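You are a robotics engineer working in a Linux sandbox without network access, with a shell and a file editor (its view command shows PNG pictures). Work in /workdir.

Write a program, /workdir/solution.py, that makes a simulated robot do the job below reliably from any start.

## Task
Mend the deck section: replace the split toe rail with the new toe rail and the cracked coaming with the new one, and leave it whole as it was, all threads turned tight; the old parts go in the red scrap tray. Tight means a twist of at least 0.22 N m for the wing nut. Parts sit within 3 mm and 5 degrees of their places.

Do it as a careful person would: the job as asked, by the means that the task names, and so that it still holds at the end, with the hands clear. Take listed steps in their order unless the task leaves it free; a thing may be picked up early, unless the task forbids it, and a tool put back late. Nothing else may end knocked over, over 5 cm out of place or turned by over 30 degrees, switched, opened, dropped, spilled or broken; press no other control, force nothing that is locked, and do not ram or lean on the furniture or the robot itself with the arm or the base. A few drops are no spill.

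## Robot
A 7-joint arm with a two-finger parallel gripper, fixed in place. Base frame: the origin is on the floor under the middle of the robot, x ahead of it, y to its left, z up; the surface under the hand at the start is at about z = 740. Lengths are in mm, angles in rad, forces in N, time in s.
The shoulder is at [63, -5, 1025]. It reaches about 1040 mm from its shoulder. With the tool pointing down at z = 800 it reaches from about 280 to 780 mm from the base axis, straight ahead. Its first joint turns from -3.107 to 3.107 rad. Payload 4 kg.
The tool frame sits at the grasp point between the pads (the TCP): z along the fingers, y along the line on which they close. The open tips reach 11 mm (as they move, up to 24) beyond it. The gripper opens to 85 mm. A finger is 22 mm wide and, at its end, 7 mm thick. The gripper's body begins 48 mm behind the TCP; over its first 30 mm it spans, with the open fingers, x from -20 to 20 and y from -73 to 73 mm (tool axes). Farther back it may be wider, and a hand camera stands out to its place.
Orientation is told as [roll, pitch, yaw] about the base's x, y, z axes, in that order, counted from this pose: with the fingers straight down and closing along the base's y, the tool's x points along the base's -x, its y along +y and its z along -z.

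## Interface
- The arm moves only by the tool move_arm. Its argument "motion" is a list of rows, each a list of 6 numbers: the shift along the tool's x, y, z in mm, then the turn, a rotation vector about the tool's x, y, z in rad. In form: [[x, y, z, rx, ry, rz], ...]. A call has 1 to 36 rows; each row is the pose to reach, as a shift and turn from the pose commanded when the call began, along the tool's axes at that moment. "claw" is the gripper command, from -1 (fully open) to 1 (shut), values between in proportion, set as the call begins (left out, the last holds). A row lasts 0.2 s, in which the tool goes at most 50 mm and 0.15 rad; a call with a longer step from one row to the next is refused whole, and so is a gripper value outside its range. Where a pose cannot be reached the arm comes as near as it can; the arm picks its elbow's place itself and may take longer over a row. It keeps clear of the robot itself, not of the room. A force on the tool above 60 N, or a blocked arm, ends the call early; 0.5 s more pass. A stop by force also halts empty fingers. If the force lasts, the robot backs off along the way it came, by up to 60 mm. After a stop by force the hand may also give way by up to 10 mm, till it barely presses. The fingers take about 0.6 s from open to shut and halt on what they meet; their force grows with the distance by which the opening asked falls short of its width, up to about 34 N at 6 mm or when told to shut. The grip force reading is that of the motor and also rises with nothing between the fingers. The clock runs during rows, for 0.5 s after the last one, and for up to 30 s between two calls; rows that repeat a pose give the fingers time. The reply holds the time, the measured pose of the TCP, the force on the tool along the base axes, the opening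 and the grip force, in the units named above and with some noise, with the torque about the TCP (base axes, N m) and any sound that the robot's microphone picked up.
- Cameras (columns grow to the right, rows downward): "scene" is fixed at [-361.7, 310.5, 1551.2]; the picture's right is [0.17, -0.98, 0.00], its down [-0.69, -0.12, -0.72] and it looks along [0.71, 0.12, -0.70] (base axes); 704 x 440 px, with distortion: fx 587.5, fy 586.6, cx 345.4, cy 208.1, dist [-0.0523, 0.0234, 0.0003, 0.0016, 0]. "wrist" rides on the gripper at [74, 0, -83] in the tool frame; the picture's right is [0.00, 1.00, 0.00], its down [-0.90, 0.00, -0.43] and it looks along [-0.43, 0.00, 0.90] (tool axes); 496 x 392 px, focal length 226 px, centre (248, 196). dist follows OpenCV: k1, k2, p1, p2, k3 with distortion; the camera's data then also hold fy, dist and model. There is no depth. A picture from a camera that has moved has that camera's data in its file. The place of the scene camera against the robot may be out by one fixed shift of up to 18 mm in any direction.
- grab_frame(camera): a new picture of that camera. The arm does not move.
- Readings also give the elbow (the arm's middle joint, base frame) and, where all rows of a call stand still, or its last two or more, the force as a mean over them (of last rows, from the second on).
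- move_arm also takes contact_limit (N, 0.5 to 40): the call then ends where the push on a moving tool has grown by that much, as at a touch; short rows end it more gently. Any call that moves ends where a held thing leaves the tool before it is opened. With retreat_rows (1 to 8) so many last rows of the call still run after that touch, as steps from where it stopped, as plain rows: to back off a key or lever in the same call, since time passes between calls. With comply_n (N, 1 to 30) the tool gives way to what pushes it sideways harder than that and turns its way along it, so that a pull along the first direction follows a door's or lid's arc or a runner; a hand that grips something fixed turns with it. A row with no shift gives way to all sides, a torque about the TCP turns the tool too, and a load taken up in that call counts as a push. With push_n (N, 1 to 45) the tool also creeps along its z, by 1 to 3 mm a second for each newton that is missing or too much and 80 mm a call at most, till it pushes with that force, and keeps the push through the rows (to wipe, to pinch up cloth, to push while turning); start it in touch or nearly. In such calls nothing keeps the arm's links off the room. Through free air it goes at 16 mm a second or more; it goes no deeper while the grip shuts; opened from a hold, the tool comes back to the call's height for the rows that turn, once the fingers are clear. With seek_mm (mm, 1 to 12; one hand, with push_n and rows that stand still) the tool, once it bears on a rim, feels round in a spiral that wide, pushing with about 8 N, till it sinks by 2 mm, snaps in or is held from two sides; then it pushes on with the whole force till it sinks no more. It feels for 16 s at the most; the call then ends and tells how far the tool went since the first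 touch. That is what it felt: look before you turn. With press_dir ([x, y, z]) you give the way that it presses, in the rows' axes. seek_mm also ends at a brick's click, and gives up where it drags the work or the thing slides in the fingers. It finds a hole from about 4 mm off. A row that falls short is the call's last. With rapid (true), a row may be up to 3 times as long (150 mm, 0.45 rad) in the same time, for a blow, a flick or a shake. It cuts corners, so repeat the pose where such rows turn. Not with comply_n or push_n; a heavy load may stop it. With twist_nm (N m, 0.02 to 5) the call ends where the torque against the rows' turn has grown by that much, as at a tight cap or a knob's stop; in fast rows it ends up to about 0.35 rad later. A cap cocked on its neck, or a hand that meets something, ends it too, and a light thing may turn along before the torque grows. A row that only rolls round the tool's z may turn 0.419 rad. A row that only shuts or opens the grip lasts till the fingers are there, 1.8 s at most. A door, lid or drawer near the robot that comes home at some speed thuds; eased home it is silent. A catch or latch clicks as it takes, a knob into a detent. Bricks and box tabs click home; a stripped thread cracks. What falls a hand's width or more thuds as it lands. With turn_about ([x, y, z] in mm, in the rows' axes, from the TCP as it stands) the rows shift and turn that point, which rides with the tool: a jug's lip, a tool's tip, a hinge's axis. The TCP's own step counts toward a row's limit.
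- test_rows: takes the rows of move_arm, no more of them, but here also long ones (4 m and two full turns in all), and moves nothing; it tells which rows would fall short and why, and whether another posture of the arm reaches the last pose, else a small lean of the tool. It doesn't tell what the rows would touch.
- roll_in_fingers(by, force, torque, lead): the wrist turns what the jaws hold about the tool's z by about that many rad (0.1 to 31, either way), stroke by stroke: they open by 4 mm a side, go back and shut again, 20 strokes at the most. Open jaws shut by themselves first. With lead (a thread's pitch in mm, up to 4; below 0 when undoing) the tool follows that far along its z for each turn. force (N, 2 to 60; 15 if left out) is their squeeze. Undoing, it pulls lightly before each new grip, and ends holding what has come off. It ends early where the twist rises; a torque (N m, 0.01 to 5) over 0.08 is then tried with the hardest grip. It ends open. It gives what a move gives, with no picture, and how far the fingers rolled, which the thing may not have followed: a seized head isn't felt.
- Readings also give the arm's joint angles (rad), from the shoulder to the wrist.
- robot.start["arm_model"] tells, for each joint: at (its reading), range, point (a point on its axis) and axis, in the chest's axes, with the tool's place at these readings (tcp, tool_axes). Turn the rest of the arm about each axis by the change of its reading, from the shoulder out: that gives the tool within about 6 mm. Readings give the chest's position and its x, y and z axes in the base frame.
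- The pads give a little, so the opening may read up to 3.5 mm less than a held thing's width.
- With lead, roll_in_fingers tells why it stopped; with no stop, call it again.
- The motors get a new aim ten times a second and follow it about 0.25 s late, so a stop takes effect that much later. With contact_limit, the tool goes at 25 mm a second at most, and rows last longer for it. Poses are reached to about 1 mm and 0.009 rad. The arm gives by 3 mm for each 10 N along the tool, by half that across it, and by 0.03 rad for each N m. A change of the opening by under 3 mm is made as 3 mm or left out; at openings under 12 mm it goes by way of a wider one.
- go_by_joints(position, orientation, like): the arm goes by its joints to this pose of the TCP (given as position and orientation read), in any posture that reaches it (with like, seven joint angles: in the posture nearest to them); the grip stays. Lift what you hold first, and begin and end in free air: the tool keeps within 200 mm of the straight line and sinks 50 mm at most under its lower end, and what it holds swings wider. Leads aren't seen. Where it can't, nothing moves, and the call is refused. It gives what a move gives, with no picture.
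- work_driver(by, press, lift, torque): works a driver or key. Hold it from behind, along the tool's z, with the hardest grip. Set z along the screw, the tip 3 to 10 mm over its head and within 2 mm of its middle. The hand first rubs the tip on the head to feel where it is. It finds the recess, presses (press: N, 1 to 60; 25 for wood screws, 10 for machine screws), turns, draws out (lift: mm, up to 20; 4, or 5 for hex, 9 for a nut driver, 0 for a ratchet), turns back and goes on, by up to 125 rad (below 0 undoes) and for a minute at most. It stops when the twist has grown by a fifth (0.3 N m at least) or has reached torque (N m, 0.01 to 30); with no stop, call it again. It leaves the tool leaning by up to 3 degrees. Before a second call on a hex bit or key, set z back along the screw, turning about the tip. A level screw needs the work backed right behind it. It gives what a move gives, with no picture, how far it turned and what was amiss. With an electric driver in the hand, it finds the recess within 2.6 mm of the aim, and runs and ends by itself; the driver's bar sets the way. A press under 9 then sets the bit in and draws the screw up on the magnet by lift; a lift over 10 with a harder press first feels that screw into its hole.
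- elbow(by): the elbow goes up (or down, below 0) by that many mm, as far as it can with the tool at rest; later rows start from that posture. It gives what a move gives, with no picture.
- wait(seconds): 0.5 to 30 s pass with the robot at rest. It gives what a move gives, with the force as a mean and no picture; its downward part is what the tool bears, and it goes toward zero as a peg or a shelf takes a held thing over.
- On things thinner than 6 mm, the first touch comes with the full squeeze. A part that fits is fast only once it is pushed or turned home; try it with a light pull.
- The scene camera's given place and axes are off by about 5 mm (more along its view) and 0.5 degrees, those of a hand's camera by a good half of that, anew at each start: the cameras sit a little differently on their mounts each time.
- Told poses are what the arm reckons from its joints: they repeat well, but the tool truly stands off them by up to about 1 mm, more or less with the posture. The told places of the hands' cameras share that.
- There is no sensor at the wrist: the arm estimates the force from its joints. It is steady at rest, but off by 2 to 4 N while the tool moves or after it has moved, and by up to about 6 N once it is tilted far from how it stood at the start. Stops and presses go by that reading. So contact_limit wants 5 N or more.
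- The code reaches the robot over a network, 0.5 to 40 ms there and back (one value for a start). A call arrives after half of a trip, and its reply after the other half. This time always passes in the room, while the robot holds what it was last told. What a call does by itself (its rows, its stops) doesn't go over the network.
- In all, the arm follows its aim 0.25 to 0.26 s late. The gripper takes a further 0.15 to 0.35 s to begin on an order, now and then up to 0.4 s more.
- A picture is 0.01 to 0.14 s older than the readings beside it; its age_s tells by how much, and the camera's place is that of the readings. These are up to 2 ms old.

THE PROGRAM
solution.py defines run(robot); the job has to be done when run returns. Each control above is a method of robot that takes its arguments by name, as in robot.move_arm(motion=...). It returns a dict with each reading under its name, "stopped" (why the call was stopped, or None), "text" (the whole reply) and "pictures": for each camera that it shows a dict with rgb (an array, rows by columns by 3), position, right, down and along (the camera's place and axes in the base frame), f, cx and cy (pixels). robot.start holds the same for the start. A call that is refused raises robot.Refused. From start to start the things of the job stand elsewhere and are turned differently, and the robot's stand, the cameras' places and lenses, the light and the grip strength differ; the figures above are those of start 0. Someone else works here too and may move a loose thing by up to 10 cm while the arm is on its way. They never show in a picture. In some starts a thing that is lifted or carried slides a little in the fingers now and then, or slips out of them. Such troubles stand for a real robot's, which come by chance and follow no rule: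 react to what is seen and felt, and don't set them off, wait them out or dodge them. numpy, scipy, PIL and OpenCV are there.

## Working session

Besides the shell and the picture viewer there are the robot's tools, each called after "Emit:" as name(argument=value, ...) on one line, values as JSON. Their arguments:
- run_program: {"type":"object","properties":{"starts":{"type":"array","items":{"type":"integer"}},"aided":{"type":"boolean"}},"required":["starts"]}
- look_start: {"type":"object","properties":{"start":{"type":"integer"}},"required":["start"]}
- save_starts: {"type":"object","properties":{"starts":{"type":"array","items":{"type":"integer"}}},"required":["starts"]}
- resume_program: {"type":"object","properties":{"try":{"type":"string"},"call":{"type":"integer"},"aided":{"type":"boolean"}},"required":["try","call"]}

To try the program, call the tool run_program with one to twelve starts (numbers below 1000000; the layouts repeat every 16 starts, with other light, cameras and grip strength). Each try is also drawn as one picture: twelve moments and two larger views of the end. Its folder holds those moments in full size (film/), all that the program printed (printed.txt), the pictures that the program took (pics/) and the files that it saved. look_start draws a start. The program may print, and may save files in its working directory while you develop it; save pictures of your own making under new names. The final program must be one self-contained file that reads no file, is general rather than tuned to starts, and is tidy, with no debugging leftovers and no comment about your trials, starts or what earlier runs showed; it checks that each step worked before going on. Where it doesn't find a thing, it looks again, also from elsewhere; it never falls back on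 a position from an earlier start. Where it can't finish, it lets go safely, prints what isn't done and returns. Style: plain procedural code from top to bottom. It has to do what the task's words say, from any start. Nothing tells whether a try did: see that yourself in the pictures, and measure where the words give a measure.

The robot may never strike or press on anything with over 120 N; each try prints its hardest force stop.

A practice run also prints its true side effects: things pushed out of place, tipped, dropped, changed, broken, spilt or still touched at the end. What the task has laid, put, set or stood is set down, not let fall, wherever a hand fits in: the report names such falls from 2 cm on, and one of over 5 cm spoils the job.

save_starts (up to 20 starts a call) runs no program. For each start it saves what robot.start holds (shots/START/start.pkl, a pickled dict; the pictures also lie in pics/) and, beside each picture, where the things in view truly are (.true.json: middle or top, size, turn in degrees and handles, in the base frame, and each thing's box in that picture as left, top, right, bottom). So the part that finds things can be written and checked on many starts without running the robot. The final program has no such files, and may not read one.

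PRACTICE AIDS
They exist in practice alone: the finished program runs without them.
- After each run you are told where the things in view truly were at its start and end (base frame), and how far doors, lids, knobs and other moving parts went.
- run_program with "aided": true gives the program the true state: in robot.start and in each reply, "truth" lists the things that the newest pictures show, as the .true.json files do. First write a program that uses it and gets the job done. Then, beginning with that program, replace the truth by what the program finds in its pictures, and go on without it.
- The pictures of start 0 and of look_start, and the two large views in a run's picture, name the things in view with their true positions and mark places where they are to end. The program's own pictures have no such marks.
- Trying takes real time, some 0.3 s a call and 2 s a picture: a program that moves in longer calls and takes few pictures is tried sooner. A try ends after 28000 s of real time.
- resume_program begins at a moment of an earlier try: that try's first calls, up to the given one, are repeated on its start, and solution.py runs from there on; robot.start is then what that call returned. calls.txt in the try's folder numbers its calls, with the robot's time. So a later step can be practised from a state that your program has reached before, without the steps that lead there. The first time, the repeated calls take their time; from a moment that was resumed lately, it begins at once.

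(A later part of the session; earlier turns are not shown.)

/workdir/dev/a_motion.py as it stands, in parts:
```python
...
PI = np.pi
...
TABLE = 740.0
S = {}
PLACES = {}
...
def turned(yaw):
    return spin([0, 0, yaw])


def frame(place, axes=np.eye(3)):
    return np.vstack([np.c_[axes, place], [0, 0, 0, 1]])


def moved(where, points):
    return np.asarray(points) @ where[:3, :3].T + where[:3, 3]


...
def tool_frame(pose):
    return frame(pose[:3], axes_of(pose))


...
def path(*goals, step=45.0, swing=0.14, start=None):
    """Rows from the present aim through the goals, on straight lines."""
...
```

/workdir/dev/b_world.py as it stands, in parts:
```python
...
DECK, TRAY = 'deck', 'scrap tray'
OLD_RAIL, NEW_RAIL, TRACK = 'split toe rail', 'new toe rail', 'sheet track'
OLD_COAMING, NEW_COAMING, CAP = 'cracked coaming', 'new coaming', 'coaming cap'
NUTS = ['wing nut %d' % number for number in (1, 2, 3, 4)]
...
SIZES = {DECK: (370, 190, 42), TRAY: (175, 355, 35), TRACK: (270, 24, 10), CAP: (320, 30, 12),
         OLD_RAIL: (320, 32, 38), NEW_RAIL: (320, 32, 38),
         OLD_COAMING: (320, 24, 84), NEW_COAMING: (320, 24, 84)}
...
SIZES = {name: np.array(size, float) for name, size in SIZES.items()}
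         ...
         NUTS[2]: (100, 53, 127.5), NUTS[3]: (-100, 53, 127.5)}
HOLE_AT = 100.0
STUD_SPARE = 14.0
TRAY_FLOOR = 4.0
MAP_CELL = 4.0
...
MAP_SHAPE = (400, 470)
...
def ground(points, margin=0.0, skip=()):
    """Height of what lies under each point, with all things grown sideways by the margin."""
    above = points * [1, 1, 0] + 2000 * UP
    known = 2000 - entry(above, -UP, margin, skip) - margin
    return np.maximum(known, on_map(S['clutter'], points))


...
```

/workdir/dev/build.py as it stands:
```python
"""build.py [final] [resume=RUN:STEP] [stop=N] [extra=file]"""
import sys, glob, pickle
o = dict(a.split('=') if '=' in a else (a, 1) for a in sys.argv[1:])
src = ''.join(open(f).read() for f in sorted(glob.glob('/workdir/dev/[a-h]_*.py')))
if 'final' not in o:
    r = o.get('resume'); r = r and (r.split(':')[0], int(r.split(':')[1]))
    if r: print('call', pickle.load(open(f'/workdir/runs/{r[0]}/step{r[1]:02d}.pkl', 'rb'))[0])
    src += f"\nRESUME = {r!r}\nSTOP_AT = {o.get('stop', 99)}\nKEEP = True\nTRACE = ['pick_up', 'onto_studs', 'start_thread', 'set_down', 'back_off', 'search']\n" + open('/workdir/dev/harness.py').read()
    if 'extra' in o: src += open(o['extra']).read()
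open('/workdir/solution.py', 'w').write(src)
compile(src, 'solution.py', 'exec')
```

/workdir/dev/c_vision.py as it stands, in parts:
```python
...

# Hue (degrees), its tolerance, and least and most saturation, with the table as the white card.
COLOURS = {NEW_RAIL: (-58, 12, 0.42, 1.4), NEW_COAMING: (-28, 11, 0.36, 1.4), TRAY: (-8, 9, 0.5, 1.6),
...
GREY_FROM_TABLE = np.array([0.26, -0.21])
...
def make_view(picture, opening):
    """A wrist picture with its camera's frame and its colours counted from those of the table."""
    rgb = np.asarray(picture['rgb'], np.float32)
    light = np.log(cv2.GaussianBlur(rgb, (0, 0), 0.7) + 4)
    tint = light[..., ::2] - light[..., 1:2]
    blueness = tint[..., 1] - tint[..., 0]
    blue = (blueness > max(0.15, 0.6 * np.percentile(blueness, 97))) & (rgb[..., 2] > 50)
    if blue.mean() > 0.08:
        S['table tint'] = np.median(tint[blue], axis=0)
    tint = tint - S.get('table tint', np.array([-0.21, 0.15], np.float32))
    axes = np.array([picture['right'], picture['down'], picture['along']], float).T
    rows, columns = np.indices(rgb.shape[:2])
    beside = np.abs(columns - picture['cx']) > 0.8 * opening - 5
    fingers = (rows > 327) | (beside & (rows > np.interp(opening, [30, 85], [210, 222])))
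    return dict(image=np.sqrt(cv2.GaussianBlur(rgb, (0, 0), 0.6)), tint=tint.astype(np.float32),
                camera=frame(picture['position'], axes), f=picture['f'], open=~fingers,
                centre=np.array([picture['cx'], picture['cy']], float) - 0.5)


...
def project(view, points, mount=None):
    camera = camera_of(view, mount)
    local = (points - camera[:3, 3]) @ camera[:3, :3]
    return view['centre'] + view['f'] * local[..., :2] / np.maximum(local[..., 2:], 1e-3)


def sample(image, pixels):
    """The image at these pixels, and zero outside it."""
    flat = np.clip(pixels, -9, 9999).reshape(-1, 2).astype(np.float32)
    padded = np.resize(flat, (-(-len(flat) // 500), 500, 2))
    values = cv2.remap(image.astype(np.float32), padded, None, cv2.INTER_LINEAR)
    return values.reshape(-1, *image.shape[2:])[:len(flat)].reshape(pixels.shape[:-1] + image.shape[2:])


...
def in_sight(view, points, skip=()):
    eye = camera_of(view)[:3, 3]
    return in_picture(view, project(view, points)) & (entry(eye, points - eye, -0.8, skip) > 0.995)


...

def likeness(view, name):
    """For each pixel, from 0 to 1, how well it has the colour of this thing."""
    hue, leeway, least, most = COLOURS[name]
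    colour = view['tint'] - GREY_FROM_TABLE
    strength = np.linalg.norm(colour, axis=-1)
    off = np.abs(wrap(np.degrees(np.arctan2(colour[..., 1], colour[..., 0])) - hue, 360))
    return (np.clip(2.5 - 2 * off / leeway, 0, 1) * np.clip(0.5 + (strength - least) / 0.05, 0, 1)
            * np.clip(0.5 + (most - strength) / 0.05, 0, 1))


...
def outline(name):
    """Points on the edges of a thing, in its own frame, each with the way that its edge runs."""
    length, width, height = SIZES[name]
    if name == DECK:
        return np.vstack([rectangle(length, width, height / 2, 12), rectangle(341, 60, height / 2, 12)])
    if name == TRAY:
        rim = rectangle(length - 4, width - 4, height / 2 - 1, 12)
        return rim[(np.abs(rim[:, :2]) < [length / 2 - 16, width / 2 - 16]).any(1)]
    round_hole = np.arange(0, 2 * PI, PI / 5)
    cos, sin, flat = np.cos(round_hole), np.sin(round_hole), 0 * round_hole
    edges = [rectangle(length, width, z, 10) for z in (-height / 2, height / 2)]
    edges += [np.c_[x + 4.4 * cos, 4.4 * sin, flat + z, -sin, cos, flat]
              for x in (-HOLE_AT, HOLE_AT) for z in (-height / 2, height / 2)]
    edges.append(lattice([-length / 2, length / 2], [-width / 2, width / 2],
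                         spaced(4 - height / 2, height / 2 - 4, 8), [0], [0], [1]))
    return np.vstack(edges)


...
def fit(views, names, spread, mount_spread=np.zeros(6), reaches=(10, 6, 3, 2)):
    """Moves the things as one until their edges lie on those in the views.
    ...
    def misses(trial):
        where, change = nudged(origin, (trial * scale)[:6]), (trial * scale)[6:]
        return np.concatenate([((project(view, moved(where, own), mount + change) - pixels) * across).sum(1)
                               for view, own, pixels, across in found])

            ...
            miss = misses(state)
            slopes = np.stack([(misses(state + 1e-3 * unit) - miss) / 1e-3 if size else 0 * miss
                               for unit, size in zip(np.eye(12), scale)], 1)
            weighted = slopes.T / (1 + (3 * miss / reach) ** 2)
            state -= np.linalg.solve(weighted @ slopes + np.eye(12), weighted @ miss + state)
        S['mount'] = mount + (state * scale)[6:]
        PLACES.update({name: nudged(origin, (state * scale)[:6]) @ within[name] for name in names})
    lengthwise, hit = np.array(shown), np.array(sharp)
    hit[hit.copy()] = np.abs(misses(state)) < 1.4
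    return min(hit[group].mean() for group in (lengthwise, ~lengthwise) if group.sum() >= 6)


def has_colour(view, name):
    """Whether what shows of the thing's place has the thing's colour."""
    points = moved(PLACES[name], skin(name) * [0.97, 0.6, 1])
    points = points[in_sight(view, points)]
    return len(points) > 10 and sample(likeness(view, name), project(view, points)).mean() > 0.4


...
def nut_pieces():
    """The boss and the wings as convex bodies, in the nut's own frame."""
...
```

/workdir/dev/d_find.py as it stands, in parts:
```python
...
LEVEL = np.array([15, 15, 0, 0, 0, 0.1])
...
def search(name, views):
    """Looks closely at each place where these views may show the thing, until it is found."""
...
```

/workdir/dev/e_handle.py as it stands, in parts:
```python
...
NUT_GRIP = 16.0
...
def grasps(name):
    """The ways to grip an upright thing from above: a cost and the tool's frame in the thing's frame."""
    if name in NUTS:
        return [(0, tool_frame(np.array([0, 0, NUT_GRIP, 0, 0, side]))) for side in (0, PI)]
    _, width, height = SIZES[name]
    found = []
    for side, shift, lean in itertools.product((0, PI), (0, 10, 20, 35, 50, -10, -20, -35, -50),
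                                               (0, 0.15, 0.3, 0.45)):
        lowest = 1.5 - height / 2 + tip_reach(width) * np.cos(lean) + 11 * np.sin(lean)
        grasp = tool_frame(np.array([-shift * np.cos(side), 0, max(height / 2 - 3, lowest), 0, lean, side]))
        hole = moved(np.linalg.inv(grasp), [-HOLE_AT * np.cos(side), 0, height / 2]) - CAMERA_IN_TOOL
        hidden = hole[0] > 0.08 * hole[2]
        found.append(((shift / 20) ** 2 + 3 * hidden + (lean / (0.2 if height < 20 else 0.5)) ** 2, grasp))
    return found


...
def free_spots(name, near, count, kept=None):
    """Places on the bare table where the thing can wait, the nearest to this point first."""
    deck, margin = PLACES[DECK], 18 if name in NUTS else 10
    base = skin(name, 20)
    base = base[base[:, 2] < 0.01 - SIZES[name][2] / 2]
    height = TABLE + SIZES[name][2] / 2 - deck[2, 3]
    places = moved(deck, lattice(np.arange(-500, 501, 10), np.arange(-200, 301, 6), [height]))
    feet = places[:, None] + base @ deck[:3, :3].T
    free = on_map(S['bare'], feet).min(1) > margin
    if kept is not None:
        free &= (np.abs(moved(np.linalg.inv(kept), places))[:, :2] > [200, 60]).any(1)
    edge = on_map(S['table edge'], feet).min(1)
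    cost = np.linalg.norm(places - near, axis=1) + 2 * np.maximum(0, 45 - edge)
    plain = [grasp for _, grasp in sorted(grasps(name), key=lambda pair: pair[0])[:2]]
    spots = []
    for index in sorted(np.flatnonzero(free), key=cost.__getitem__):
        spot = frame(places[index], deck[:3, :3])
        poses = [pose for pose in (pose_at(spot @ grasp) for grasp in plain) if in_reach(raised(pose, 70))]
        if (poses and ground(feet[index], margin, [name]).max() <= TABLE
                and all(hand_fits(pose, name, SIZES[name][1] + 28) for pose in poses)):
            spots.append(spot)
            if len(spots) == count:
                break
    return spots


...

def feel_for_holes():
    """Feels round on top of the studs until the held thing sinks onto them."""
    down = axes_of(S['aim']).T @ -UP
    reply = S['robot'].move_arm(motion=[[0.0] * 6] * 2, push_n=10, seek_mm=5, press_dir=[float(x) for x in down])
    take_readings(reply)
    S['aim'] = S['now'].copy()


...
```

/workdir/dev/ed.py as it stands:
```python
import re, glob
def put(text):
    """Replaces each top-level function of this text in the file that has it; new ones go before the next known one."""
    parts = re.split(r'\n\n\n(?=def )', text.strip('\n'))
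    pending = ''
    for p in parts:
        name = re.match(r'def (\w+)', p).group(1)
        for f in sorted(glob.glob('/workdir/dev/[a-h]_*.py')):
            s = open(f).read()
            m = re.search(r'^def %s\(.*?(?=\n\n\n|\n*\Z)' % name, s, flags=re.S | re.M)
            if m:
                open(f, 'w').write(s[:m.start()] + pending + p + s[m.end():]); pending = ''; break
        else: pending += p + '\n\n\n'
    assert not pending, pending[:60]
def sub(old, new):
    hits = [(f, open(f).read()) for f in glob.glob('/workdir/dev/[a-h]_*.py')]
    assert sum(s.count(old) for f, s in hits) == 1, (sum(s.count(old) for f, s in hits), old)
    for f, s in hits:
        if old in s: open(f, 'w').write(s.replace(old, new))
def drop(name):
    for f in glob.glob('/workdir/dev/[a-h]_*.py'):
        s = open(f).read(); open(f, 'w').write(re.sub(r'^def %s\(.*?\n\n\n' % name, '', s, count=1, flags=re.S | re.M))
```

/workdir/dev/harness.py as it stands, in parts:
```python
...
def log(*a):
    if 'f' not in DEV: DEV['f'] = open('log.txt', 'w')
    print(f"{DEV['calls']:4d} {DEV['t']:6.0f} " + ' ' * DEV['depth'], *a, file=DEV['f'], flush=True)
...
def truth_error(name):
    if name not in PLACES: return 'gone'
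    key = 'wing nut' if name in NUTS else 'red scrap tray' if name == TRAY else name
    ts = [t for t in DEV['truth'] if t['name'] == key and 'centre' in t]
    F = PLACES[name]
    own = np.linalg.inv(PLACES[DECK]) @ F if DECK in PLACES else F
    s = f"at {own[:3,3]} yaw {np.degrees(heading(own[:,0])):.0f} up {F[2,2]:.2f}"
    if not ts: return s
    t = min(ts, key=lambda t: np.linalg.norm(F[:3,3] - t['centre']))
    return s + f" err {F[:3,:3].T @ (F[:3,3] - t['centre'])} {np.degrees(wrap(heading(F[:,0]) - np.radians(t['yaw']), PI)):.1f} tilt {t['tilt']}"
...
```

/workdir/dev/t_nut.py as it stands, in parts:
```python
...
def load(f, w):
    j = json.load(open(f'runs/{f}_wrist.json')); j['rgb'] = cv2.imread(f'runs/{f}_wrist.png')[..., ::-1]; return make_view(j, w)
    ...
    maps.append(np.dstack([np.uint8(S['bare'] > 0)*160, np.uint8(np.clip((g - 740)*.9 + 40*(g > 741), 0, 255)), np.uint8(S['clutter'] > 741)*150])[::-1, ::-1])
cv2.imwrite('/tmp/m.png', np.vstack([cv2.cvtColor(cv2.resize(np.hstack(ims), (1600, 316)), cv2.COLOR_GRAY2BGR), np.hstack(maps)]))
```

```bash
cd /workdir; cut -c1-200 runs/014_start0/log.txt | head -150
```

```text
  10      0  fit deck q 0.26 at [0. 0. 0.] yaw -0 up 1.00 
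  10      0  fit deck q 0.74 at [-0.  0.  0.] yaw 0 up 1.00 
  22      0  fit deck q 0.94 at [0. 0. 0.] yaw -0 up 1.00 
  22      0  find_deck None [  1.4   0.3 -12.1] [ 0.1 -0.1 -0.1] at [  0.  53. 111.] yaw -0 up 1.00 err [-0.1  0.5  0. ] 0.2 tilt 0 
  25      0  fit scrap tray q 0.98 at [317.3  34.7  -3.5] yaw 180 up 1.00 err [-3.4 -0.6  0.5] 0.2 tilt 0 
  28      0  fit new toe rail q 1.00 at [-247.4   64.7   -2. ] yaw 94 up 1.00 err [-0.1 -1.4  0. ] -0.0 tilt 0 
  31      0  fit new coaming q 1.00 at [-352.1  100.1   21. ] yaw 77 up 1.00 err [ 0.3 -0.5  0. ] 0.5 tilt 0 
  31      0  === STEP 0 take_off_nut wing nut 1
  31      0  free_spots sheet track 1 [  -0. -152.] 
  34     55  lower None short 0.2 w 50.0   
  46     77  align_deck wing nut 1 [365.8 295. ] [334.9 405.8] -44.76 
  92    164  free_spots wing nut 1 30 [ 90. 148.] 
  92    164  > set_down wing nut 1
  94    170   lower wing nut 1 short 10.6 w 13.9 touch at [ 89.8 147.6  -7.5] yaw 0 up 1.00 err [0.2 0.8 2.5] 22.4 tilt 0 
  99      0  fit_nut wing nut 1 q 0.68 at [ 91.2 147.9 -10.5] yaw -22 up 1.00 err [ 1.   1.5 -0.5] 0.5 tilt 0 
  99      0  === STEP 1 take_off_nut wing nut 2
  99      0  free_spots sheet track 1 [ -10. -146.] 
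 102    184  lower None short 0.1 w 50.0   
 114    206  align_deck wing nut 2 [224.1 436.5] [335.2 406. ] -44.95 
 160    298  free_spots wing nut 2 30 [-210. -140.] 
 160    298  > set_down wing nut 2
 162    303   lower wing nut 2 short 7.4 w 14.8 touch at [-209.6 -140.3  -10.8] yaw 0 up 1.00 err [-0.8  0.4 -0.8] 22.2 tilt 0 
 167      0  fit_nut wing nut 2 q 0.71 at [-207.7 -140.4  -10.5] yaw -22 up 1.00 err [ 0.9  0.7 -0.5] 0.3 tilt 0 
 167      0  === STEP 2 take_off_strip sheet track
 170      0  fit sheet track q 1.00 at [  0.3 -56.8  64. ] yaw 0 up 1.00 err [ 0.5 -0.   0. ] 0.3 tilt 0 
 170      0  free_spots sheet track 4 [ -10. -146.] 
 170      0  > pick_up sheet track
 170      0   plan_grasp sheet track shift [-20.    0.   20.5] lean 0.00 open 48.0 twist 1.3 1.2 
 174      0   fit sheet track q 0.83 at [ -0.8 -56.7  64. ] yaw 0 up 1.00 err [-0.6  0.1  0. ] 0.4 tilt 0 
 177    318  > set_down sheet track
 180      0   fit sheet track q 0.50 at [  -9.6 -145.5    5.6] yaw 0 up 1.00 err [-0.8  0.4  1.6] 0.1 tilt 0 
 180      0   fit sheet track q 0.20 at [ -17.6 -145.8    3.4] yaw -0 up 1.00 err [-8.9  0.  -0.5] -0.1 tilt 0 
 180      0   fit sheet track q 0.47 at [   0.6 -145.5    6. ] yaw 0 up 1.00 err [9.4 0.3 1.7] 0.1 tilt 0 
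 182    325   lower sheet track short 7.9 w 24.0 touch at [ -10.4 -145.7  -16.2] yaw -0 up 1.00 err [-1.7  0.1 -0.2] -0.1 tilt 0 
 184    327  === STEP 3 scrap split toe rail
 187      0  fit scrap tray q 1.00 at [318.1  36.2  -3.5] yaw -180 up 1.00 err [-3.6 -0.5  0.5] 0.5 tilt 0 
 190      0  fit split toe rail q 0.96 at [  1.9 -57.   40. ] yaw 0 up 1.00 err [ 2.  -0.3  0. ] 0.3 tilt 0 
 190      0  > pick_up split toe rail
 190      0   plan_grasp split toe rail shift [-20.   0.  16.] lean 0.00 open 56.0 twist 1.3 0.3 
 194      0   fit split toe rail q 0.80 at [ -0.3 -56.6  40. ] yaw 0 up 1.00 err [-0.1  0.1  0. ] 0.3 tilt 0 
 200      0  fit split toe rail q 0.50 at [282.8  35.5  44.6] yaw -89 up 1.00 err [-0.6  0.   0.6] -0.4 tilt 2 
 200      0  fit split toe rail q 0.00 at [282.3  47.6  47.7] yaw -90 up 1.00 err [-12.6  -0.3   3.7] -0.5 tilt 2 
 200      0  fit split toe rail q 0.00 at [282.5  23.6  47.6] yaw -90 up 1.00 err [11.4 -0.3  3.7] -0.5 tilt 2 
 201    350  fit scrap tray q 1.00 at [316.2  36.2  -3.5] yaw -180 up 1.00 err [-1.6 -0.5  0.5] 0.2 tilt 0 
 201    350  > set_down split toe rail
 204      0   fit split toe rail q 0.60 at [280.9  35.6  44. ] yaw -90 up 1.00 err [-0.7  1.   1. ] 0.1 tilt 2 
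 206    357   lower split toe rail short 8.6 w 32.0 touch at [280.9  35.9   2.2] yaw -90 up 1.00 err [-0.3  0.3  0.2] 0.0 tilt 0 
 211      0  fit split toe rail q 1.00 at [281.3  35.8   2. ] yaw -90 up 1.00 err [-0.2  0.6  0. ] 0.2 tilt 0 
 211      0  === STEP 4 fit_bar new toe rail
 214      0  fit new toe rail q 1.00 at [-247.2   64.5   -2. ] yaw 94 up 1.00 err [ 0.1 -1.1  0. ] -0.1 tilt 0 
 214      0  > pick_up new toe rail
 214      0   plan_grasp new toe rail shift [20.  0. 16.] lean 0.00 open 56.0 twist -0.5 1.3 
 218      0   fit new toe rail q 0.70 at [-247.1   62.9   -2. ] yaw 94 up 1.00 err [-1.5 -1.1  0. ] -0.1 tilt 0 
 221    374  > onto_studs new toe rail
 224      0   fit new toe rail q 0.70 at [  0.5 -56.8 114.6] yaw -180 up 1.00 err [-2.1  0.1 -1.4] 0.1 tilt 0 
 226    383   lower new toe rail short -0.3 w 32.0  at [  1.2 -57.3  92.8] yaw -180 up 1.00 err [-2.1 -0.1 -1.2] 0.1 tilt 0 
 227    386   lower new toe rail short 3.5 w 32.0  at [  1.4 -56.8  38.9] yaw -180 up 1.00 err [-2.3 -0.7 -1.1] 0.1 tilt 0 
 229    388  === STEP 5 fit_bar sheet track
 232      0  fit sheet track q 1.00 at [  -8.3 -146.2  -16. ] yaw -0 up 1.00 err [ 0.5 -0.4  0. ] -0.1 tilt 0 
 232      0  > pick_up sheet track
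 232      0   plan_grasp sheet track shift [-20.    0.   20.5] lean 0.00 open 48.0 twist 1.2 1.3 
 236      0   fit sheet track q 0.64 at [  -8.3 -145.9  -16. ] yaw -0 up 1.00 err [ 0.4 -0.1  0. ] -0.1 tilt 0 
 236      0   fit sheet track q 0.32 at [-136.4 -145.6  -16. ] yaw -0 up 1.00 err [-127.7   -0.1    0. ] -0.1 tilt 0 
 236      0   fit sheet track q 0.00 at [ -70.4 -248.8  -16. ] yaw -60 up 1.00 err [  57.5 -105.3    0. ] -59.5 tilt 0 
 236      0   fit sheet track q 0.00 at [-54.6 -80.  -16. ] yaw -10 up 1.00 err [-56.7  56.8   0. ] -10.0 tilt 0 
 236      0   TROUBLE pick_up the sheet track is not where it was
 236      0  > back_off None
 241      0  fit sheet track q 1.00 at [  -8.4 -146.2  -16. ] yaw -0 up 1.00 err [ 0.3 -0.3  0. ] -0.2 tilt 0 
 241      0  > pick_up sheet track
 241      0   plan_grasp sheet track shift [-20.    0.   20.5] lean 0.00 open 48.0 twist 1.2 1.3 
 245      0   fit sheet track q 0.64 at [  -9.3 -145.8  -16. ] yaw -0 up 1.00 err [-0.5  0.   0. ] -0.1 tilt 0 
 245      0   fit sheet track q 0.32 at [-136.2 -145.5  -16. ] yaw -0 up 1.00 err [-127.4    0.     0. ] -0.1 tilt 0 
 245      0   fit sheet track q 0.00 at [ -69.4 -247.6  -16. ] yaw -59 up 1.00 err [  55.6 -104.6    0. ] -58.8 tilt 0 
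 245      0   fit sheet track q 0.35 at [ -46.4 -145.7  -16. ] yaw -0 up 1.00 err [-37.6   0.    0. ] -0.1 tilt 0 
 245      0   TROUBLE pick_up the sheet track is not where it was
 245      0  > back_off None
 250      0  fit sheet track q 1.00 at [  -8.4 -146.4  -16. ] yaw -0 up 1.00 err [ 0.4 -0.6  0. ] -0.2 tilt 0 
 250      0  > pick_up sheet track
 250      0   plan_grasp sheet track shift [-20.    0.   20.5] lean 0.00 open 48.0 twist 1.2 1.3 
 254      0   fit sheet track q 0.79 at [  -8.3 -145.9  -16. ] yaw -0 up 1.00 err [ 0.4 -0.1  0. ] -0.0 tilt 0 
 254      0   fit sheet track q 0.32 at [-136.2 -145.7  -16. ] yaw -0 up 1.00 err [-127.5   -0.     0. ] -0.0 tilt 0 
 254      0   fit sheet track q 0.00 at [ -69.4 -253.4  -16. ] yaw -61 up 1.00 err [  64.4 -105.4    0. ] -60.8 tilt 0 
 254      0   fit sheet track q 0.00 at [-60.3 -80.  -16. ] yaw -13 up 1.00 err [-64.6  53.    0. ] -12.5 tilt 0 
 254      0   TROUBLE pick_up the sheet track is not where it was
 254      0  > back_off None
 259      0  fit sheet track q 1.00 at [  -8.7 -146.4  -16. ] yaw -0 up 1.00 err [-0.  -0.6  0. ] -0.2 tilt 0 
 259      0  > pick_up sheet track
 259      0   plan_grasp sheet track shift [-20.    0.   20.5] lean 0.00 open 48.0 twist 1.2 1.3 
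 263      0   fit sheet track q 0.71 at [  -9.3 -145.9  -16. ] yaw -0 up 1.00 err [-0.6 -0.   0. ] -0.0 tilt 0 
 263      0   fit sheet track q 0.00 at [-135.  -140.6  -16. ] yaw -61 up 1.00 err [ -66.3 -107.6    0. ] -60.7 tilt 0 
 263      0   fit sheet track q 0.00 at [ -70.8 -249.1  -16. ] yaw -60 up 1.00 err [  58.2 -105.4    0. ] -59.9 tilt 0 
 263      0   TROUBLE pick_up the sheet track is not where it was
 263      0  > back_off None
 265    421  Traceback (most recent call last):
  File "solution.py", line 1259, in run
    try: _run(Spy(robot))
         ~~~~^^^^^^^^^^^^
  File "solution.py", line 1182, in run
    do_step(step, name)
    ~~~~~~~^^^^^^^^^^^^
  File "solution.py", line 1251, in do_step
    return _do_step(step, name)
  File "solution.py", line 1165, in do_step
    raise Trouble('gave up')
<run_path>.Trouble: gave up
```

```bash
cd /workdir && cat > dev/off.py <<'EOF'
import pickle, time, sys, glob
for f in sorted(glob.glob('/workdir/dev/[a-h]_*.py')): exec(open(f).read())
np.set_printoptions(precision=2, suppress=True, linewidth=200)
def views(run): return {v['call']: v for v in pickle.load(open(glob.glob(f'/workdir/runs/{run}*/views.pkl')[0], 'rb'))}
def restore(v):
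    PLACES.clear(); PLACES.update(v['places']); S['mount'] = v['mount']; S['held'] = v['held']; S.setdefault('clutter', np.full(MAP_SHAPE, TABLE))
    if v['tint'] is not None: S['table tint'] = v['tint']
    return make_view(v['pic'], v['width'])
def draw(v, view, names, z=2):
    im = cv2.resize(np.ascontiguousarray(v['pic']['rgb'][..., ::-1]), None, fx=z, fy=z, interpolation=cv2.INTER_CUBIC)
    for n in names:
        P = moved(PLACES[n], np.vstack(nut_pieces()) if n in NUTS else outline(n)[:, :3])
        if n not in NUTS: P = P[in_sight(view, P)]
        for x, y in (project(view, P) if len(P) else []): cv2.circle(im, (int(round(z*x+z/2-.5)), int(round(z*y+z/2-.5))), 1, (0,255,0), -1)
    cv2.putText(im, str(v['call']), (4,14), 0, .5, (0,255,255), 1)
    return im
def show(ims, cols):
    while len(ims) % cols: ims.append(0*ims[0])
    cv2.imwrite('/tmp/m.png', np.vstack([np.hstack(ims[k:k+cols]) for k in range(0, len(ims), cols)]))
def true_frame(v, name):
    key = 'wing nut' if name in NUTS else 'red scrap tray' if name == TRAY else name
    t = min([t for t in v['truth'] if t['name'] == key and 'centre' in t], key=lambda t: np.linalg.norm(PLACES[name][:3,3] - t['centre']))
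    return frame(t['centre'], turned(np.radians(t['yaw'])))
EOF
cat > /tmp/t.py <<'EOF'
exec(open('/workdir/dev/off.py').read())
V = views('014'); ims = []
for c, n in ((180, TRACK), (236, TRACK), (200, OLD_RAIL), (224, NEW_RAIL), (187, TRAY)):
    w = restore(V[c]); PLACES[n] = true_frame(V[c], n); im = draw(V[c], w, [n], 3); ims.append(im[:700, 550:950] if n != TRAY else im[:700, 500:900])
    P = moved(PLACES[n], np.array([[x, 0, SIZES[n][2]/2] for x in range(-120, 121, 20)])); P = P[in_sight(w, P)] if n == TRACK else []
    if len(P): print((sample(w['tint'], project(w, P)) - GREY_FROM_TABLE).T)
show(ims, 5)
EOF
python /tmp/t.py
```

```text
[[-0.04 -0.25  0.14  0.07  0.13  0.16  0.02  0.15  0.15  0.16]
 [ 0.06  0.21 -0.18 -0.06 -0.15 -0.2  -0.02 -0.19 -0.19 -0.22]]
[[-0.04 -0.24  0.12  0.07  0.09  0.1   0.01  0.12  0.13  0.15  0.15]
 [ 0.06  0.21 -0.1  -0.07 -0.1  -0.09 -0.   -0.1  -0.11 -0.14 -0.15]]
```

View /tmp/m.png

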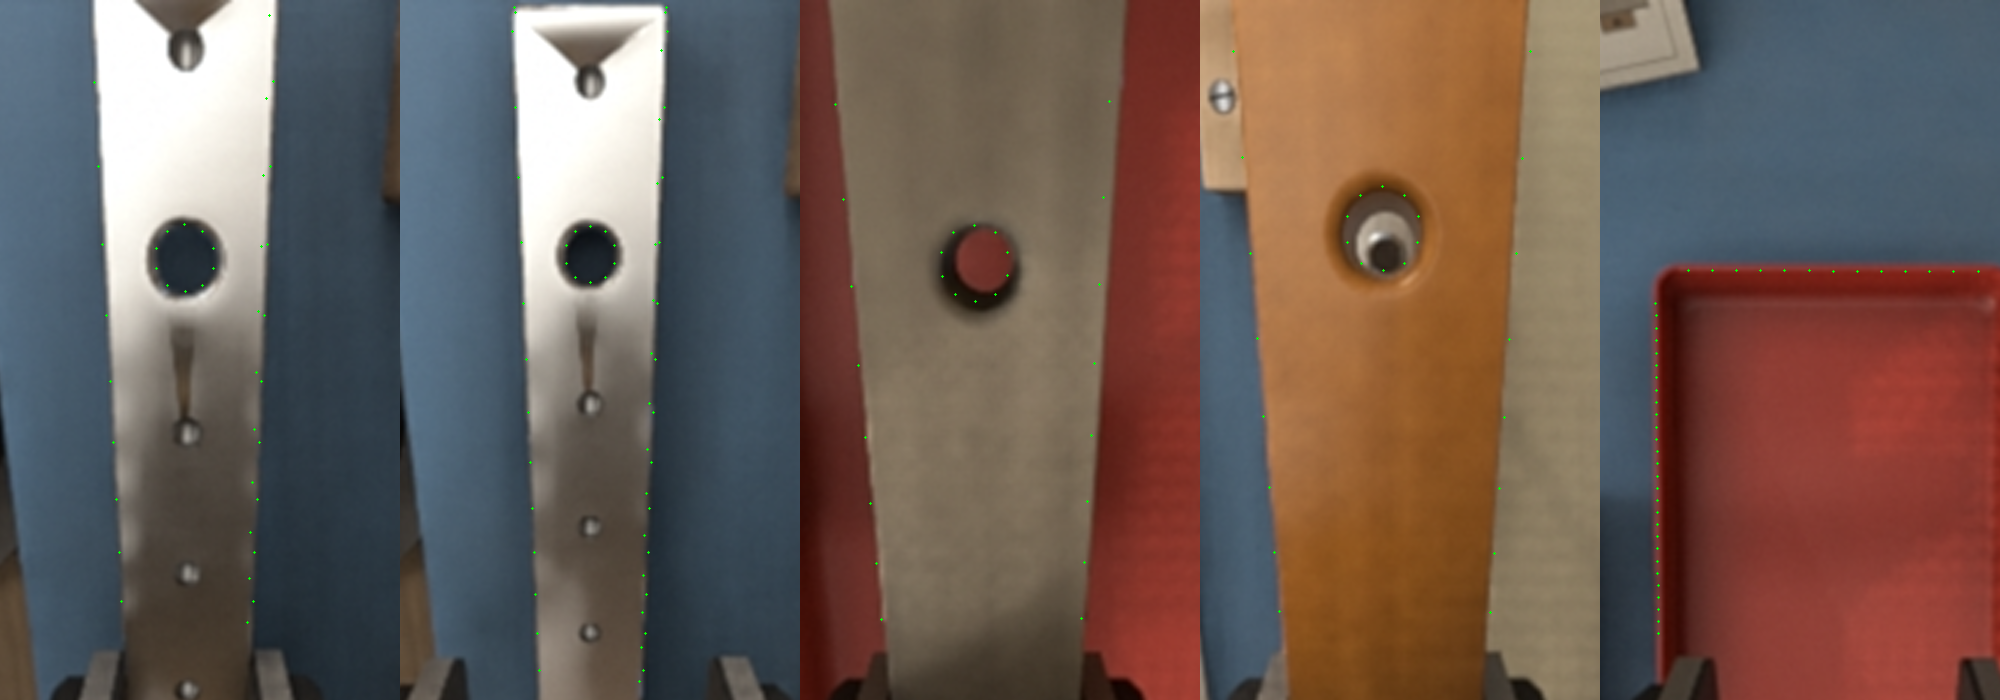

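```bash
cd /workdir && cat > /tmp/e.py <<'EOF'
import sys, re; sys.path.insert(0, '/workdir/dev')
from ed import *
s = open('dev/c_vision.py').read()
a, b = s.index('# Hue (degrees)'), s.index('BRASS =')
s = s[:a] + '''# A tint is the logarithm of red and of blue over green, less that of the table. The tint of each
# thing lies near a line from its dullest to its richest look; the last number tells how near.
COLOURS = {NEW_RAIL: ((0.55, -0.6), (0.75, -1.1), 0.13), NEW_COAMING: ((0.7, -0.42), (1.15, -0.75), 0.13),
           OLD_RAIL: ((0.31, -0.3), (0.35, -0.37), 0.05), OLD_COAMING: ((0.31, -0.3), (0.35, -0.37), 0.05),
           TRACK: ((0.22, -0.16), (0.4, -0.4), 0.08), CAP: ((0.39, -0.52), (0.47, -0.7), 0.07),
           TRAY: ((0.9, -0.29), (1.6, -0.45), 0.11)}
''' + s[b:]
open('dev/c_vision.py', 'w').write(s)
put('''
def likeness(view, name):
    """For each pixel, from 0 to 1, how well it has the colour of this thing."""
    dull, rich, near = COLOURS[name]
    line, tint = np.subtract(rich, dull), view['tint'] - dull
    off = tint - np.clip(tint @ line / (line @ line), 0, 1)[..., None] * line
    return np.clip(2.5 - 2 * np.linalg.norm(off, axis=-1) / near, 0, 1)
''')
sub("x + 4.4 * cos, 4.4 * sin", "x + HOLE_RADIUS * cos, HOLE_RADIUS * sin")
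sub("HOLE_AT = 100.0\n", "HOLE_AT = 100.0\nHOLE_RADIUS = 5.0\n")
sub("round_hole = np.arange(0, 2 * PI, PI / 5)", "round_hole = np.arange(0, 2 * PI, PI / 8)")
sub("""    hit[hit.copy()] = np.abs(misses(state)) < 1.4
""", """    distance = np.linalg.norm(views[0]['camera'][:3, 3] - origin[:3, 3])
    hit[hit.copy()] = np.abs(misses(state)) < max(1.4, 1.4 * views[0]['f'] / distance)
""")
EOF
python /tmp/e.py; cat > /tmp/t.py <<'EOF'
exec(open('/workdir/dev/off.py').read())
V = views('014')
for HOLE_RADIUS in (4.7, 5.0, 5.3):
    out = []
    for c, n, sp in ((170, TRACK, 0), (174, TRACK, 0), (180, TRACK, 1), (236, TRACK, 0), (190, OLD_RAIL, 0), (194, OLD_RAIL, 0), (200, OLD_RAIL, 1), (204, OLD_RAIL, 1), (214, NEW_RAIL, 0), (218, NEW_RAIL, 0), (224, NEW_RAIL, 1)):
        w = restore(V[c]); T = true_frame(V[c], n)
        q = fit([w], [n], [6, 1, 6, 0, 0.06, 0.01], reaches=(16, 10, 6, 3, 2)) if sp else fit([w], [n], LEVEL)
        e = T[:3,:3].T @ (PLACES[n] - T)[:3,3]; out.append(f"{q:.2f}{'+' if has_colour(w, n) else '-'} {e[0]:.1f}")
    print(HOLE_RADIUS, ' | '.join(out))
w = restore(V[187]); T = true_frame(V[187], TRAY); print(T[:3,3]); 
for r in ((10,6,3,2), (14,10,6,3,2)):
    restore(V[187]); print((PLACES[TRAY]-T)[:3,3], fit([w], [TRAY], LEVEL, reaches=r), (PLACES[TRAY]-T)[:3,3])
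ims = [draw(V[187], w, [TRAY])]
W = pickle.load(open('runs/010_start12/views.pkl', 'rb'))[0]; S.pop('table tint'); 
for i in (2, 3):
    w = make_view(W[i]['pic'], 85); L = lambda n: likeness(w, n)
    ims.append(cv2.resize(np.uint8(255*np.clip(np.dstack([L(OLD_RAIL) + L(NEW_COAMING), L(CAP) + .5*L(NEW_RAIL) + .5*L(OLD_RAIL), L(TRAY) + L(NEW_RAIL) + L(CAP) + .7*L(NEW_COAMING)]), 0, 1)), None, fx=2, fy=2))
show([cv2.resize(i, None, fx=.66, fy=.66, interpolation=cv2.INTER_AREA) for i in ims], 3)
EOF
python /tmp/t.py
```

```text
4.7 0.97+ 0.3 | 0.95+ -0.7 | 0.86+ 0.0 | 0.94+ 0.1 | 0.90+ 1.9 | 0.88+ -0.5 | 1.00+ -0.1 | 1.00+ -0.0 | 1.00+ 0.1 | 1.00+ 0.5 | 0.64+ -1.7
5.0 0.97+ 0.2 | 0.91+ -0.8 | 0.93+ -0.2 | 1.00+ 0.0 | 0.94+ 1.5 | 0.89+ 1.6 | 1.00+ 0.1 | 1.00+ -0.0 | 0.95+ -0.2 | 0.86+ 0.1 | 1.00+ -1.3
5.3 1.00+ 0.0 | 0.78+ 0.3 | 1.00+ -0.2 | 1.00+ 0.1 | 0.94+ 1.2 | 0.89+ 1.2 | 1.00+ 0.4 | 1.00+ 0.2 | 0.83+ -0.3 | 0.93+ -0.3 | 0.86+ -3.2
[583. 209. 757.]
[ 2.77 -1.98  0.5 ] 1.0 [ 2.9  -2.11  0.5 ]
[ 2.77 -1.98  0.5 ] 1.0 [ 2.84 -2.12  0.5 ]
```

View /tmp/m.png

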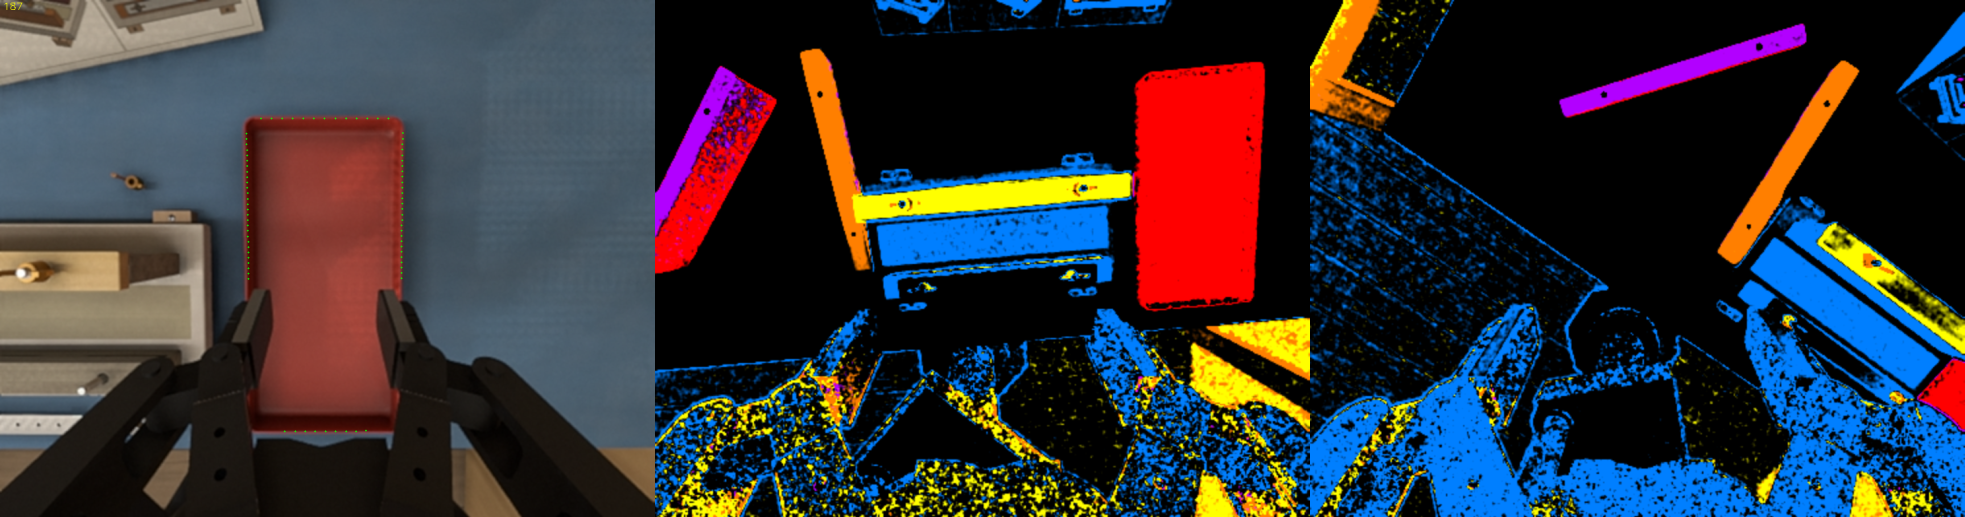

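```bash
cd /workdir && sed -i 's/CAP: ((0.39, -0.52), (0.47, -0.7), 0.07)/CAP: ((0.37, -0.46), (0.47, -0.7), 0.07)/' dev/c_vision.py && cat > dev/lg.py <<'EOF'
"""lg.py RUN [from to] : a terse view of a run's log"""
import sys, glob, re
for d in sorted(glob.glob(f'/workdir/runs/{sys.argv[1]}*')):
    L = open(d + '/log.txt').read().split('\n'); print('##', d.split('/')[-1], L[-2][:12])
    if len(sys.argv) > 2:
        for l in L:
            m = re.match(r'\s*(\d+) ', l)
            if l and (not m or int(sys.argv[2]) <= int(m.group(1)) <= int(sys.argv[3])): print(re.sub(r' +', ' ', l)[:190])
        continue
    step = ''
    for l in L:
        if '=== STEP' in l: step = l.split('STEP')[1].split()[0]; continue
        q = re.search(r' q ([\d.]+)', l); e = re.search(r'err \[([^\]]*)\]', l)
        big = e and max(abs(float(x)) for x in e.group(1).split()[:2]) > (4.5 if 'tray' in l else 2.2)
        if (any(k in l for k in ('TROUBLE', ' ! ', 'feel_for', 'Error', 'File', 'search', 's]', 'NOTE')) or big or (q and float(q.group(1)) < .6 and ' deck ' not in l)):
            print('s' + step, re.sub(r' +', ' ', l)[:170])
    print('tight:', [re.search(r'yaw (-?\d+).*', l).group(1) for l in L if ' tighten ' in l and 'yaw' in l], 'steps', step)
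EOF
python dev/build.py resume=014_start0:5
```

```text
call 229
```

Emit:
resume_program(try="014_start0", call=229, aided=true)

```text
start 0: the program ran to its end; ended at 425 s after 38 calls; force stops 0; side effects: none; picture: runs/015_start0/film.png
truly, at the start (base frame, mm): new toe rail middle [205.0, 627.0, 759.0], turned 49.0 degrees; sheet track middle [295.0, 366.0, 825.0], turned -45.0 degrees; new coaming middle [156.0, 725.0, 782.0], turned 32.0 degrees; coaming cap middle [373.0, 443.0, 872.0], turned -45.0 degrees; wing nut middle [224.0, 436.0, 840.0], turned -45.0 degrees; wing nut middle [366.0, 295.0, 840.0], turned -45.0 degrees; wing nut middle [302.0, 514.0, 888.0], turned -45.0 degrees; wing nut middle [443.0, 373.0, 888.0], turned -45.0 degrees; split toe rail middle [295.0, 366.0, 801.0], turned -45.0 degrees; cracked coaming middle [373.0, 443.0, 824.0], turned -45.0 degrees; red scrap tray top [583.0, 209.0, 744.0], turned -45.0 degrees; red scrap tray middle [583.0, 209.0, 757.0], turned -45.0 degrees
truly, at the end (base frame, mm): new toe rail middle [294.0, 366.0, 801.0], turned 135.0 degrees; sheet track middle [295.0, 365.0, 825.0], turned -45.0 degrees; new coaming middle [156.0, 725.0, 782.0], turned 32.0 degrees; coaming cap middle [373.0, 443.0, 872.0], turned -45.0 degrees; wing nut middle [88.0, 454.0, 751.0], turned 113.0 degrees; wing nut middle [502.0, 447.0, 751.0], turned 113.0 degrees; wing nut middle [302.0, 514.0, 888.0], turned -45.0 degrees; wing nut middle [443.0, 373.0, 888.0], turned -45.0 degrees; split toe rail middle [559.0, 233.0, 763.0], turned -135.0 degrees; cracked coaming middle [373.0, 443.0, 824.0], turned -45.0 degrees; leaflet middle [616.0, 660.0, 873.0], turned -34.0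 degrees; red scrap tray middle [583.0, 209.0, 757.0], turned -45.0 degrees
no grip on the wing nut 1 suits both its place and its goal
no grip on the wing nut 1 suits both its place and its goal
no grip on the wing nut 1 suits both its place and its goal
no grip on the wing nut 1 suits both its place and its goal
CRASH (robot))
         ~~~~^^^^^^^^^^^^
  File "solution.py", line 1183, in run
    do_step(step, name)
    ~~~~~~~^^^^^^^^^^^^
  File "solution.py", line 1252, in do_step
    return _do_step(step, name)
  File "solution.py", line 1166, in do_step
    raise Trouble('gave up')
<run_path>.Trouble: gave up
```

```bash
cd /workdir; python dev/lg.py 015; grep -E "tighten|start_thread" -A1 runs/015*/log.txt | grep -E "tighten|lower" | cut -c1-170
```

```text
## 015_start0 
s6  250 0 TROUBLE pick_up no grip on the wing nut 1 suits both its place and its goal
s6  255 0 TROUBLE pick_up no grip on the wing nut 1 suits both its place and its goal
s6  260 0 TROUBLE pick_up no grip on the wing nut 1 suits both its place and its goal
s6  265 0 TROUBLE pick_up no grip on the wing nut 1 suits both its place and its goal
s6  File "solution.py", line 1260, in run
s6  File "solution.py", line 1183, in run
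s6  File "solution.py", line 1252, in do_step
s6  File "solution.py", line 1166, in do_step
tight: [] steps 6
```

```bash
cd /workdir && cat > /tmp/e.py <<'EOF'
import sys, re; sys.path.insert(0, '/workdir/dev')
from ed import *
sub("""        return [(0, tool_frame(np.array([0, 0, NUT_GRIP, 0, 0, side]))) for side in (0, PI)]
""", """        return [(20 * abs(skew), tool_frame(np.array([0, 0, NUT_GRIP, 0, 0, side + skew])))
                for side in (0, PI) for skew in (0, -0.3, 0.3)]
""")
sub("""key=lambda pair: pair[0])[:2]]""", """key=lambda pair: pair[0])[:6 if name in NUTS else 2]]""")
sub("""        if (poses and ground(""", """        if (2 * len(poses) >= len(plain) and ground(""")
EOF
python /tmp/e.py; python dev/build.py
```

```text
(no output)
```

Emit:
run_program(starts=[0,4], aided=true)

```text
start 0: the program ran to its end; ended at 404 s after 236 calls; force stops 0; side effects: none; picture: runs/016_start0/film.png
truly, at the start (base frame, mm): new toe rail middle [205.0, 627.0, 759.0], turned 49.0 degrees; sheet track middle [295.0, 366.0, 825.0], turned -45.0 degrees; new coaming middle [156.0, 725.0, 782.0], turned 32.0 degrees; coaming cap middle [373.0, 443.0, 872.0], turned -45.0 degrees; wing nut middle [224.0, 436.0, 840.0], turned -45.0 degrees; wing nut middle [366.0, 295.0, 840.0], turned -45.0 degrees; wing nut middle [302.0, 514.0, 888.0], turned -45.0 degrees; wing nut middle [443.0, 373.0, 888.0], turned -45.0 degrees; split toe rail middle [295.0, 366.0, 801.0], turned -45.0 degrees; cracked coaming middle [373.0, 443.0, 824.0], turned -45.0 degrees; red scrap tray top [583.0, 209.0, 744.0], turned -45.0 degrees; red scrap tray middle [583.0, 209.0, 757.0], turned -45.0 degrees
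truly, at the end (base frame, mm): new toe rail middle [205.0, 627.0, 759.0], turned 49.0 degrees; sheet track middle [295.0, 366.0, 825.0], turned -45.0 degrees; new coaming middle [156.0, 725.0, 782.0], turned 32.0 degrees; coaming cap middle [373.0, 443.0, 872.0], turned -45.0 degrees; wing nut middle [81.0, 462.0, 751.0], turned -68.0 degrees; wing nut middle [302.0, 514.0, 888.0], turned -45.0 degrees; wing nut middle [443.0, 373.0, 888.0], turned -45.0 degrees; split toe rail middle [295.0, 366.0, 801.0], turned -45.0 degrees; cracked coaming middle [373.0, 443.0, 824.0], turned -45.0 degrees; red scrap tray top [583.0, 209.0, 744.0], turned -45.0 degrees; red scrap tray middle [583.0, 209.0, 757.0], turned -45.0 degrees
the sheet track slipped out of the fingers
CRASH kw); DEV['t'] = r.get('t', 0); DEV['reply'] = r
           ~~~~~~~~~~~~^^
Refused: row 1 steps farther than a row can; nothing moved

start 4: the program ran to its end; ended at 31 s after 22 calls; force stops 0; side effects: none; picture: runs/016_start4/film.png
truly, at the start (base frame, mm): new toe rail middle [181.0, 524.0, 759.0], turned -52.0 degrees; sheet track middle [401.0, 401.0, 825.0], turned -45.0 degrees; new coaming middle [302.0, 805.0, 782.0], turned 89.0 degrees; coaming cap middle [479.0, 479.0, 872.0], turned -45.0 degrees; wing nut middle [330.0, 472.0, 840.0], turned -45.0 degrees; wing nut middle [472.0, 330.0, 840.0], turned -45.0 degrees; wing nut middle [408.0, 549.0, 888.0], turned -45.0 degrees; wing nut middle [549.0, 408.0, 888.0], turned -45.0 degrees; split toe rail middle [401.0, 401.0, 801.0], turned -45.0 degrees; cracked coaming middle [479.0, 479.0, 824.0], turned -45.0 degrees; red scrap tray top [689.0, 244.0, 744.0], turned -45.0 degrees
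truly, at the end (base frame, mm): new toe rail middle [181.0, 524.0, 759.0], turned -52.0 degrees; sheet track middle [401.0, 401.0, 825.0], turned -45.0 degrees; new coaming middle [302.0, 805.0, 782.0], turned 89.0 degrees; coaming cap middle [479.0, 479.0, 872.0], turned -45.0 degrees; wing nut middle [330.0, 472.0, 840.0], turned -45.0 degrees; wing nut middle [472.0, 330.0, 840.0], turned -45.0 degrees; wing nut middle [408.0, 549.0, 888.0], turned -45.0 degrees; wing nut middle [549.0, 408.0, 888.0], turned -45.0 degrees; split toe rail middle [401.0, 401.0, 801.0], turned -45.0 degrees; cracked coaming middle [479.0, 479.0, 824.0], turned -45.0 degrees; red scrap tray top [689.0, 244.0, 744.0], turned -45.0 degrees; red scrap tray middle [689.0, 244.0, 757.0], turned -45.0 degrees
CRASH ^^^^^^^^^^^^^^^^^^^^^^^^^^^^^^^^^^
  File "solution.py", line 348, in sample
    values = cv2.remap(image.astype(np.float32), padded, None, cv2.INTER_LINEAR)
cv2.error: OpenCV(4.12.0) /io/opencv/modules/imgproc/src/imgwarp.cpp:1703: error: (-215:Assertion failed) !_map1.empty() in function 'remap'
```

```bash
cd /workdir; python dev/lg.py 016
```

```text
## 016_start0 
s  28 0 fit new toe rail q 0.15 at [ 723. -367.9 -2. ] yaw 133 up 1.00 err [-982. -409.3 0. ] 39.8 tilt 0 
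s  37 0 > search new toe rail
s2  214 376 ! move_arm stopped in row 4: the held thing left the tool; the commanded pose is [267.2, 368.3, 880.6] w 0.0 []
s2  214 376 TROUBLE set_down the sheet track slipped out of the fingers
s2  219 0 fit sheet track q 0.26 at [ 1.7 -78.6 99.7] yaw 0 up 1.00 err [ 1.9 -21.7 35.8] 0.2 tilt 0 
s2  219 0 fit sheet track q 1.00 at [-62.2 -84.7 -16. ] yaw 0 up 1.00 err [-62. -27.7 -80. ] 0.3 tilt 0 
s2  228 0 > search sheet track
s2  231 0 fit sheet track q 0.09 at [ 753.1 -427.1 -16. ] yaw 141 up 1.00 err [-816.9 -193.2 -80. ] -39.4 tilt 0 
s2  234 0 fit sheet track q 0.09 at [ 758.6 -429.1 -16. ] yaw 139 up 1.00 err [-817.4 -215.4 -80. ] -40.8 tilt 0 
s2  235 404 ! move_arm [308.8, -67.3, 931.5] w 49.6 ['out of reach, approached as far as the arm can: row 11 (row 11: joint 4 at its end (1 is at the shoulder); sho']
s2  File "solution.py", line 1261, in run
s2  File "solution.py", line 1184, in run
s2  File "solution.py", line 1253, in do_step
s2  File "solution.py", line 1163, in do_step
s2  File "solution.py", line 1115, in take_off_strip
s2  File "solution.py", line 711, in locate
s2  if not any(search(name, views) for views in sweeps()):
s2  File "solution.py", line 711, in <genexpr>
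s2  if not any(search(name, views) for views in sweeps()):
s2  File "solution.py", line 1227, in g
s2  File "solution.py", line 693, in search
s2  File "solution.py", line 686, in look_at
s2  File "solution.py", line 623, in look_from
s2  File "solution.py", line 617, in travel
s2  File "solution.py", line 178, in go
s2  File "solution.py", line 150, in send
s2  File "solution.py", line 1203, in call
tight: [] steps 2
## 016_start4 
s  File "solution.py", line 1261, in run
s  File "solution.py", line 1182, in run
s  File "solution.py", line 754, in survey
s  File "solution.py", line 574, in map_table
s  File "solution.py", line 348, in sample
tight: [] steps 
```

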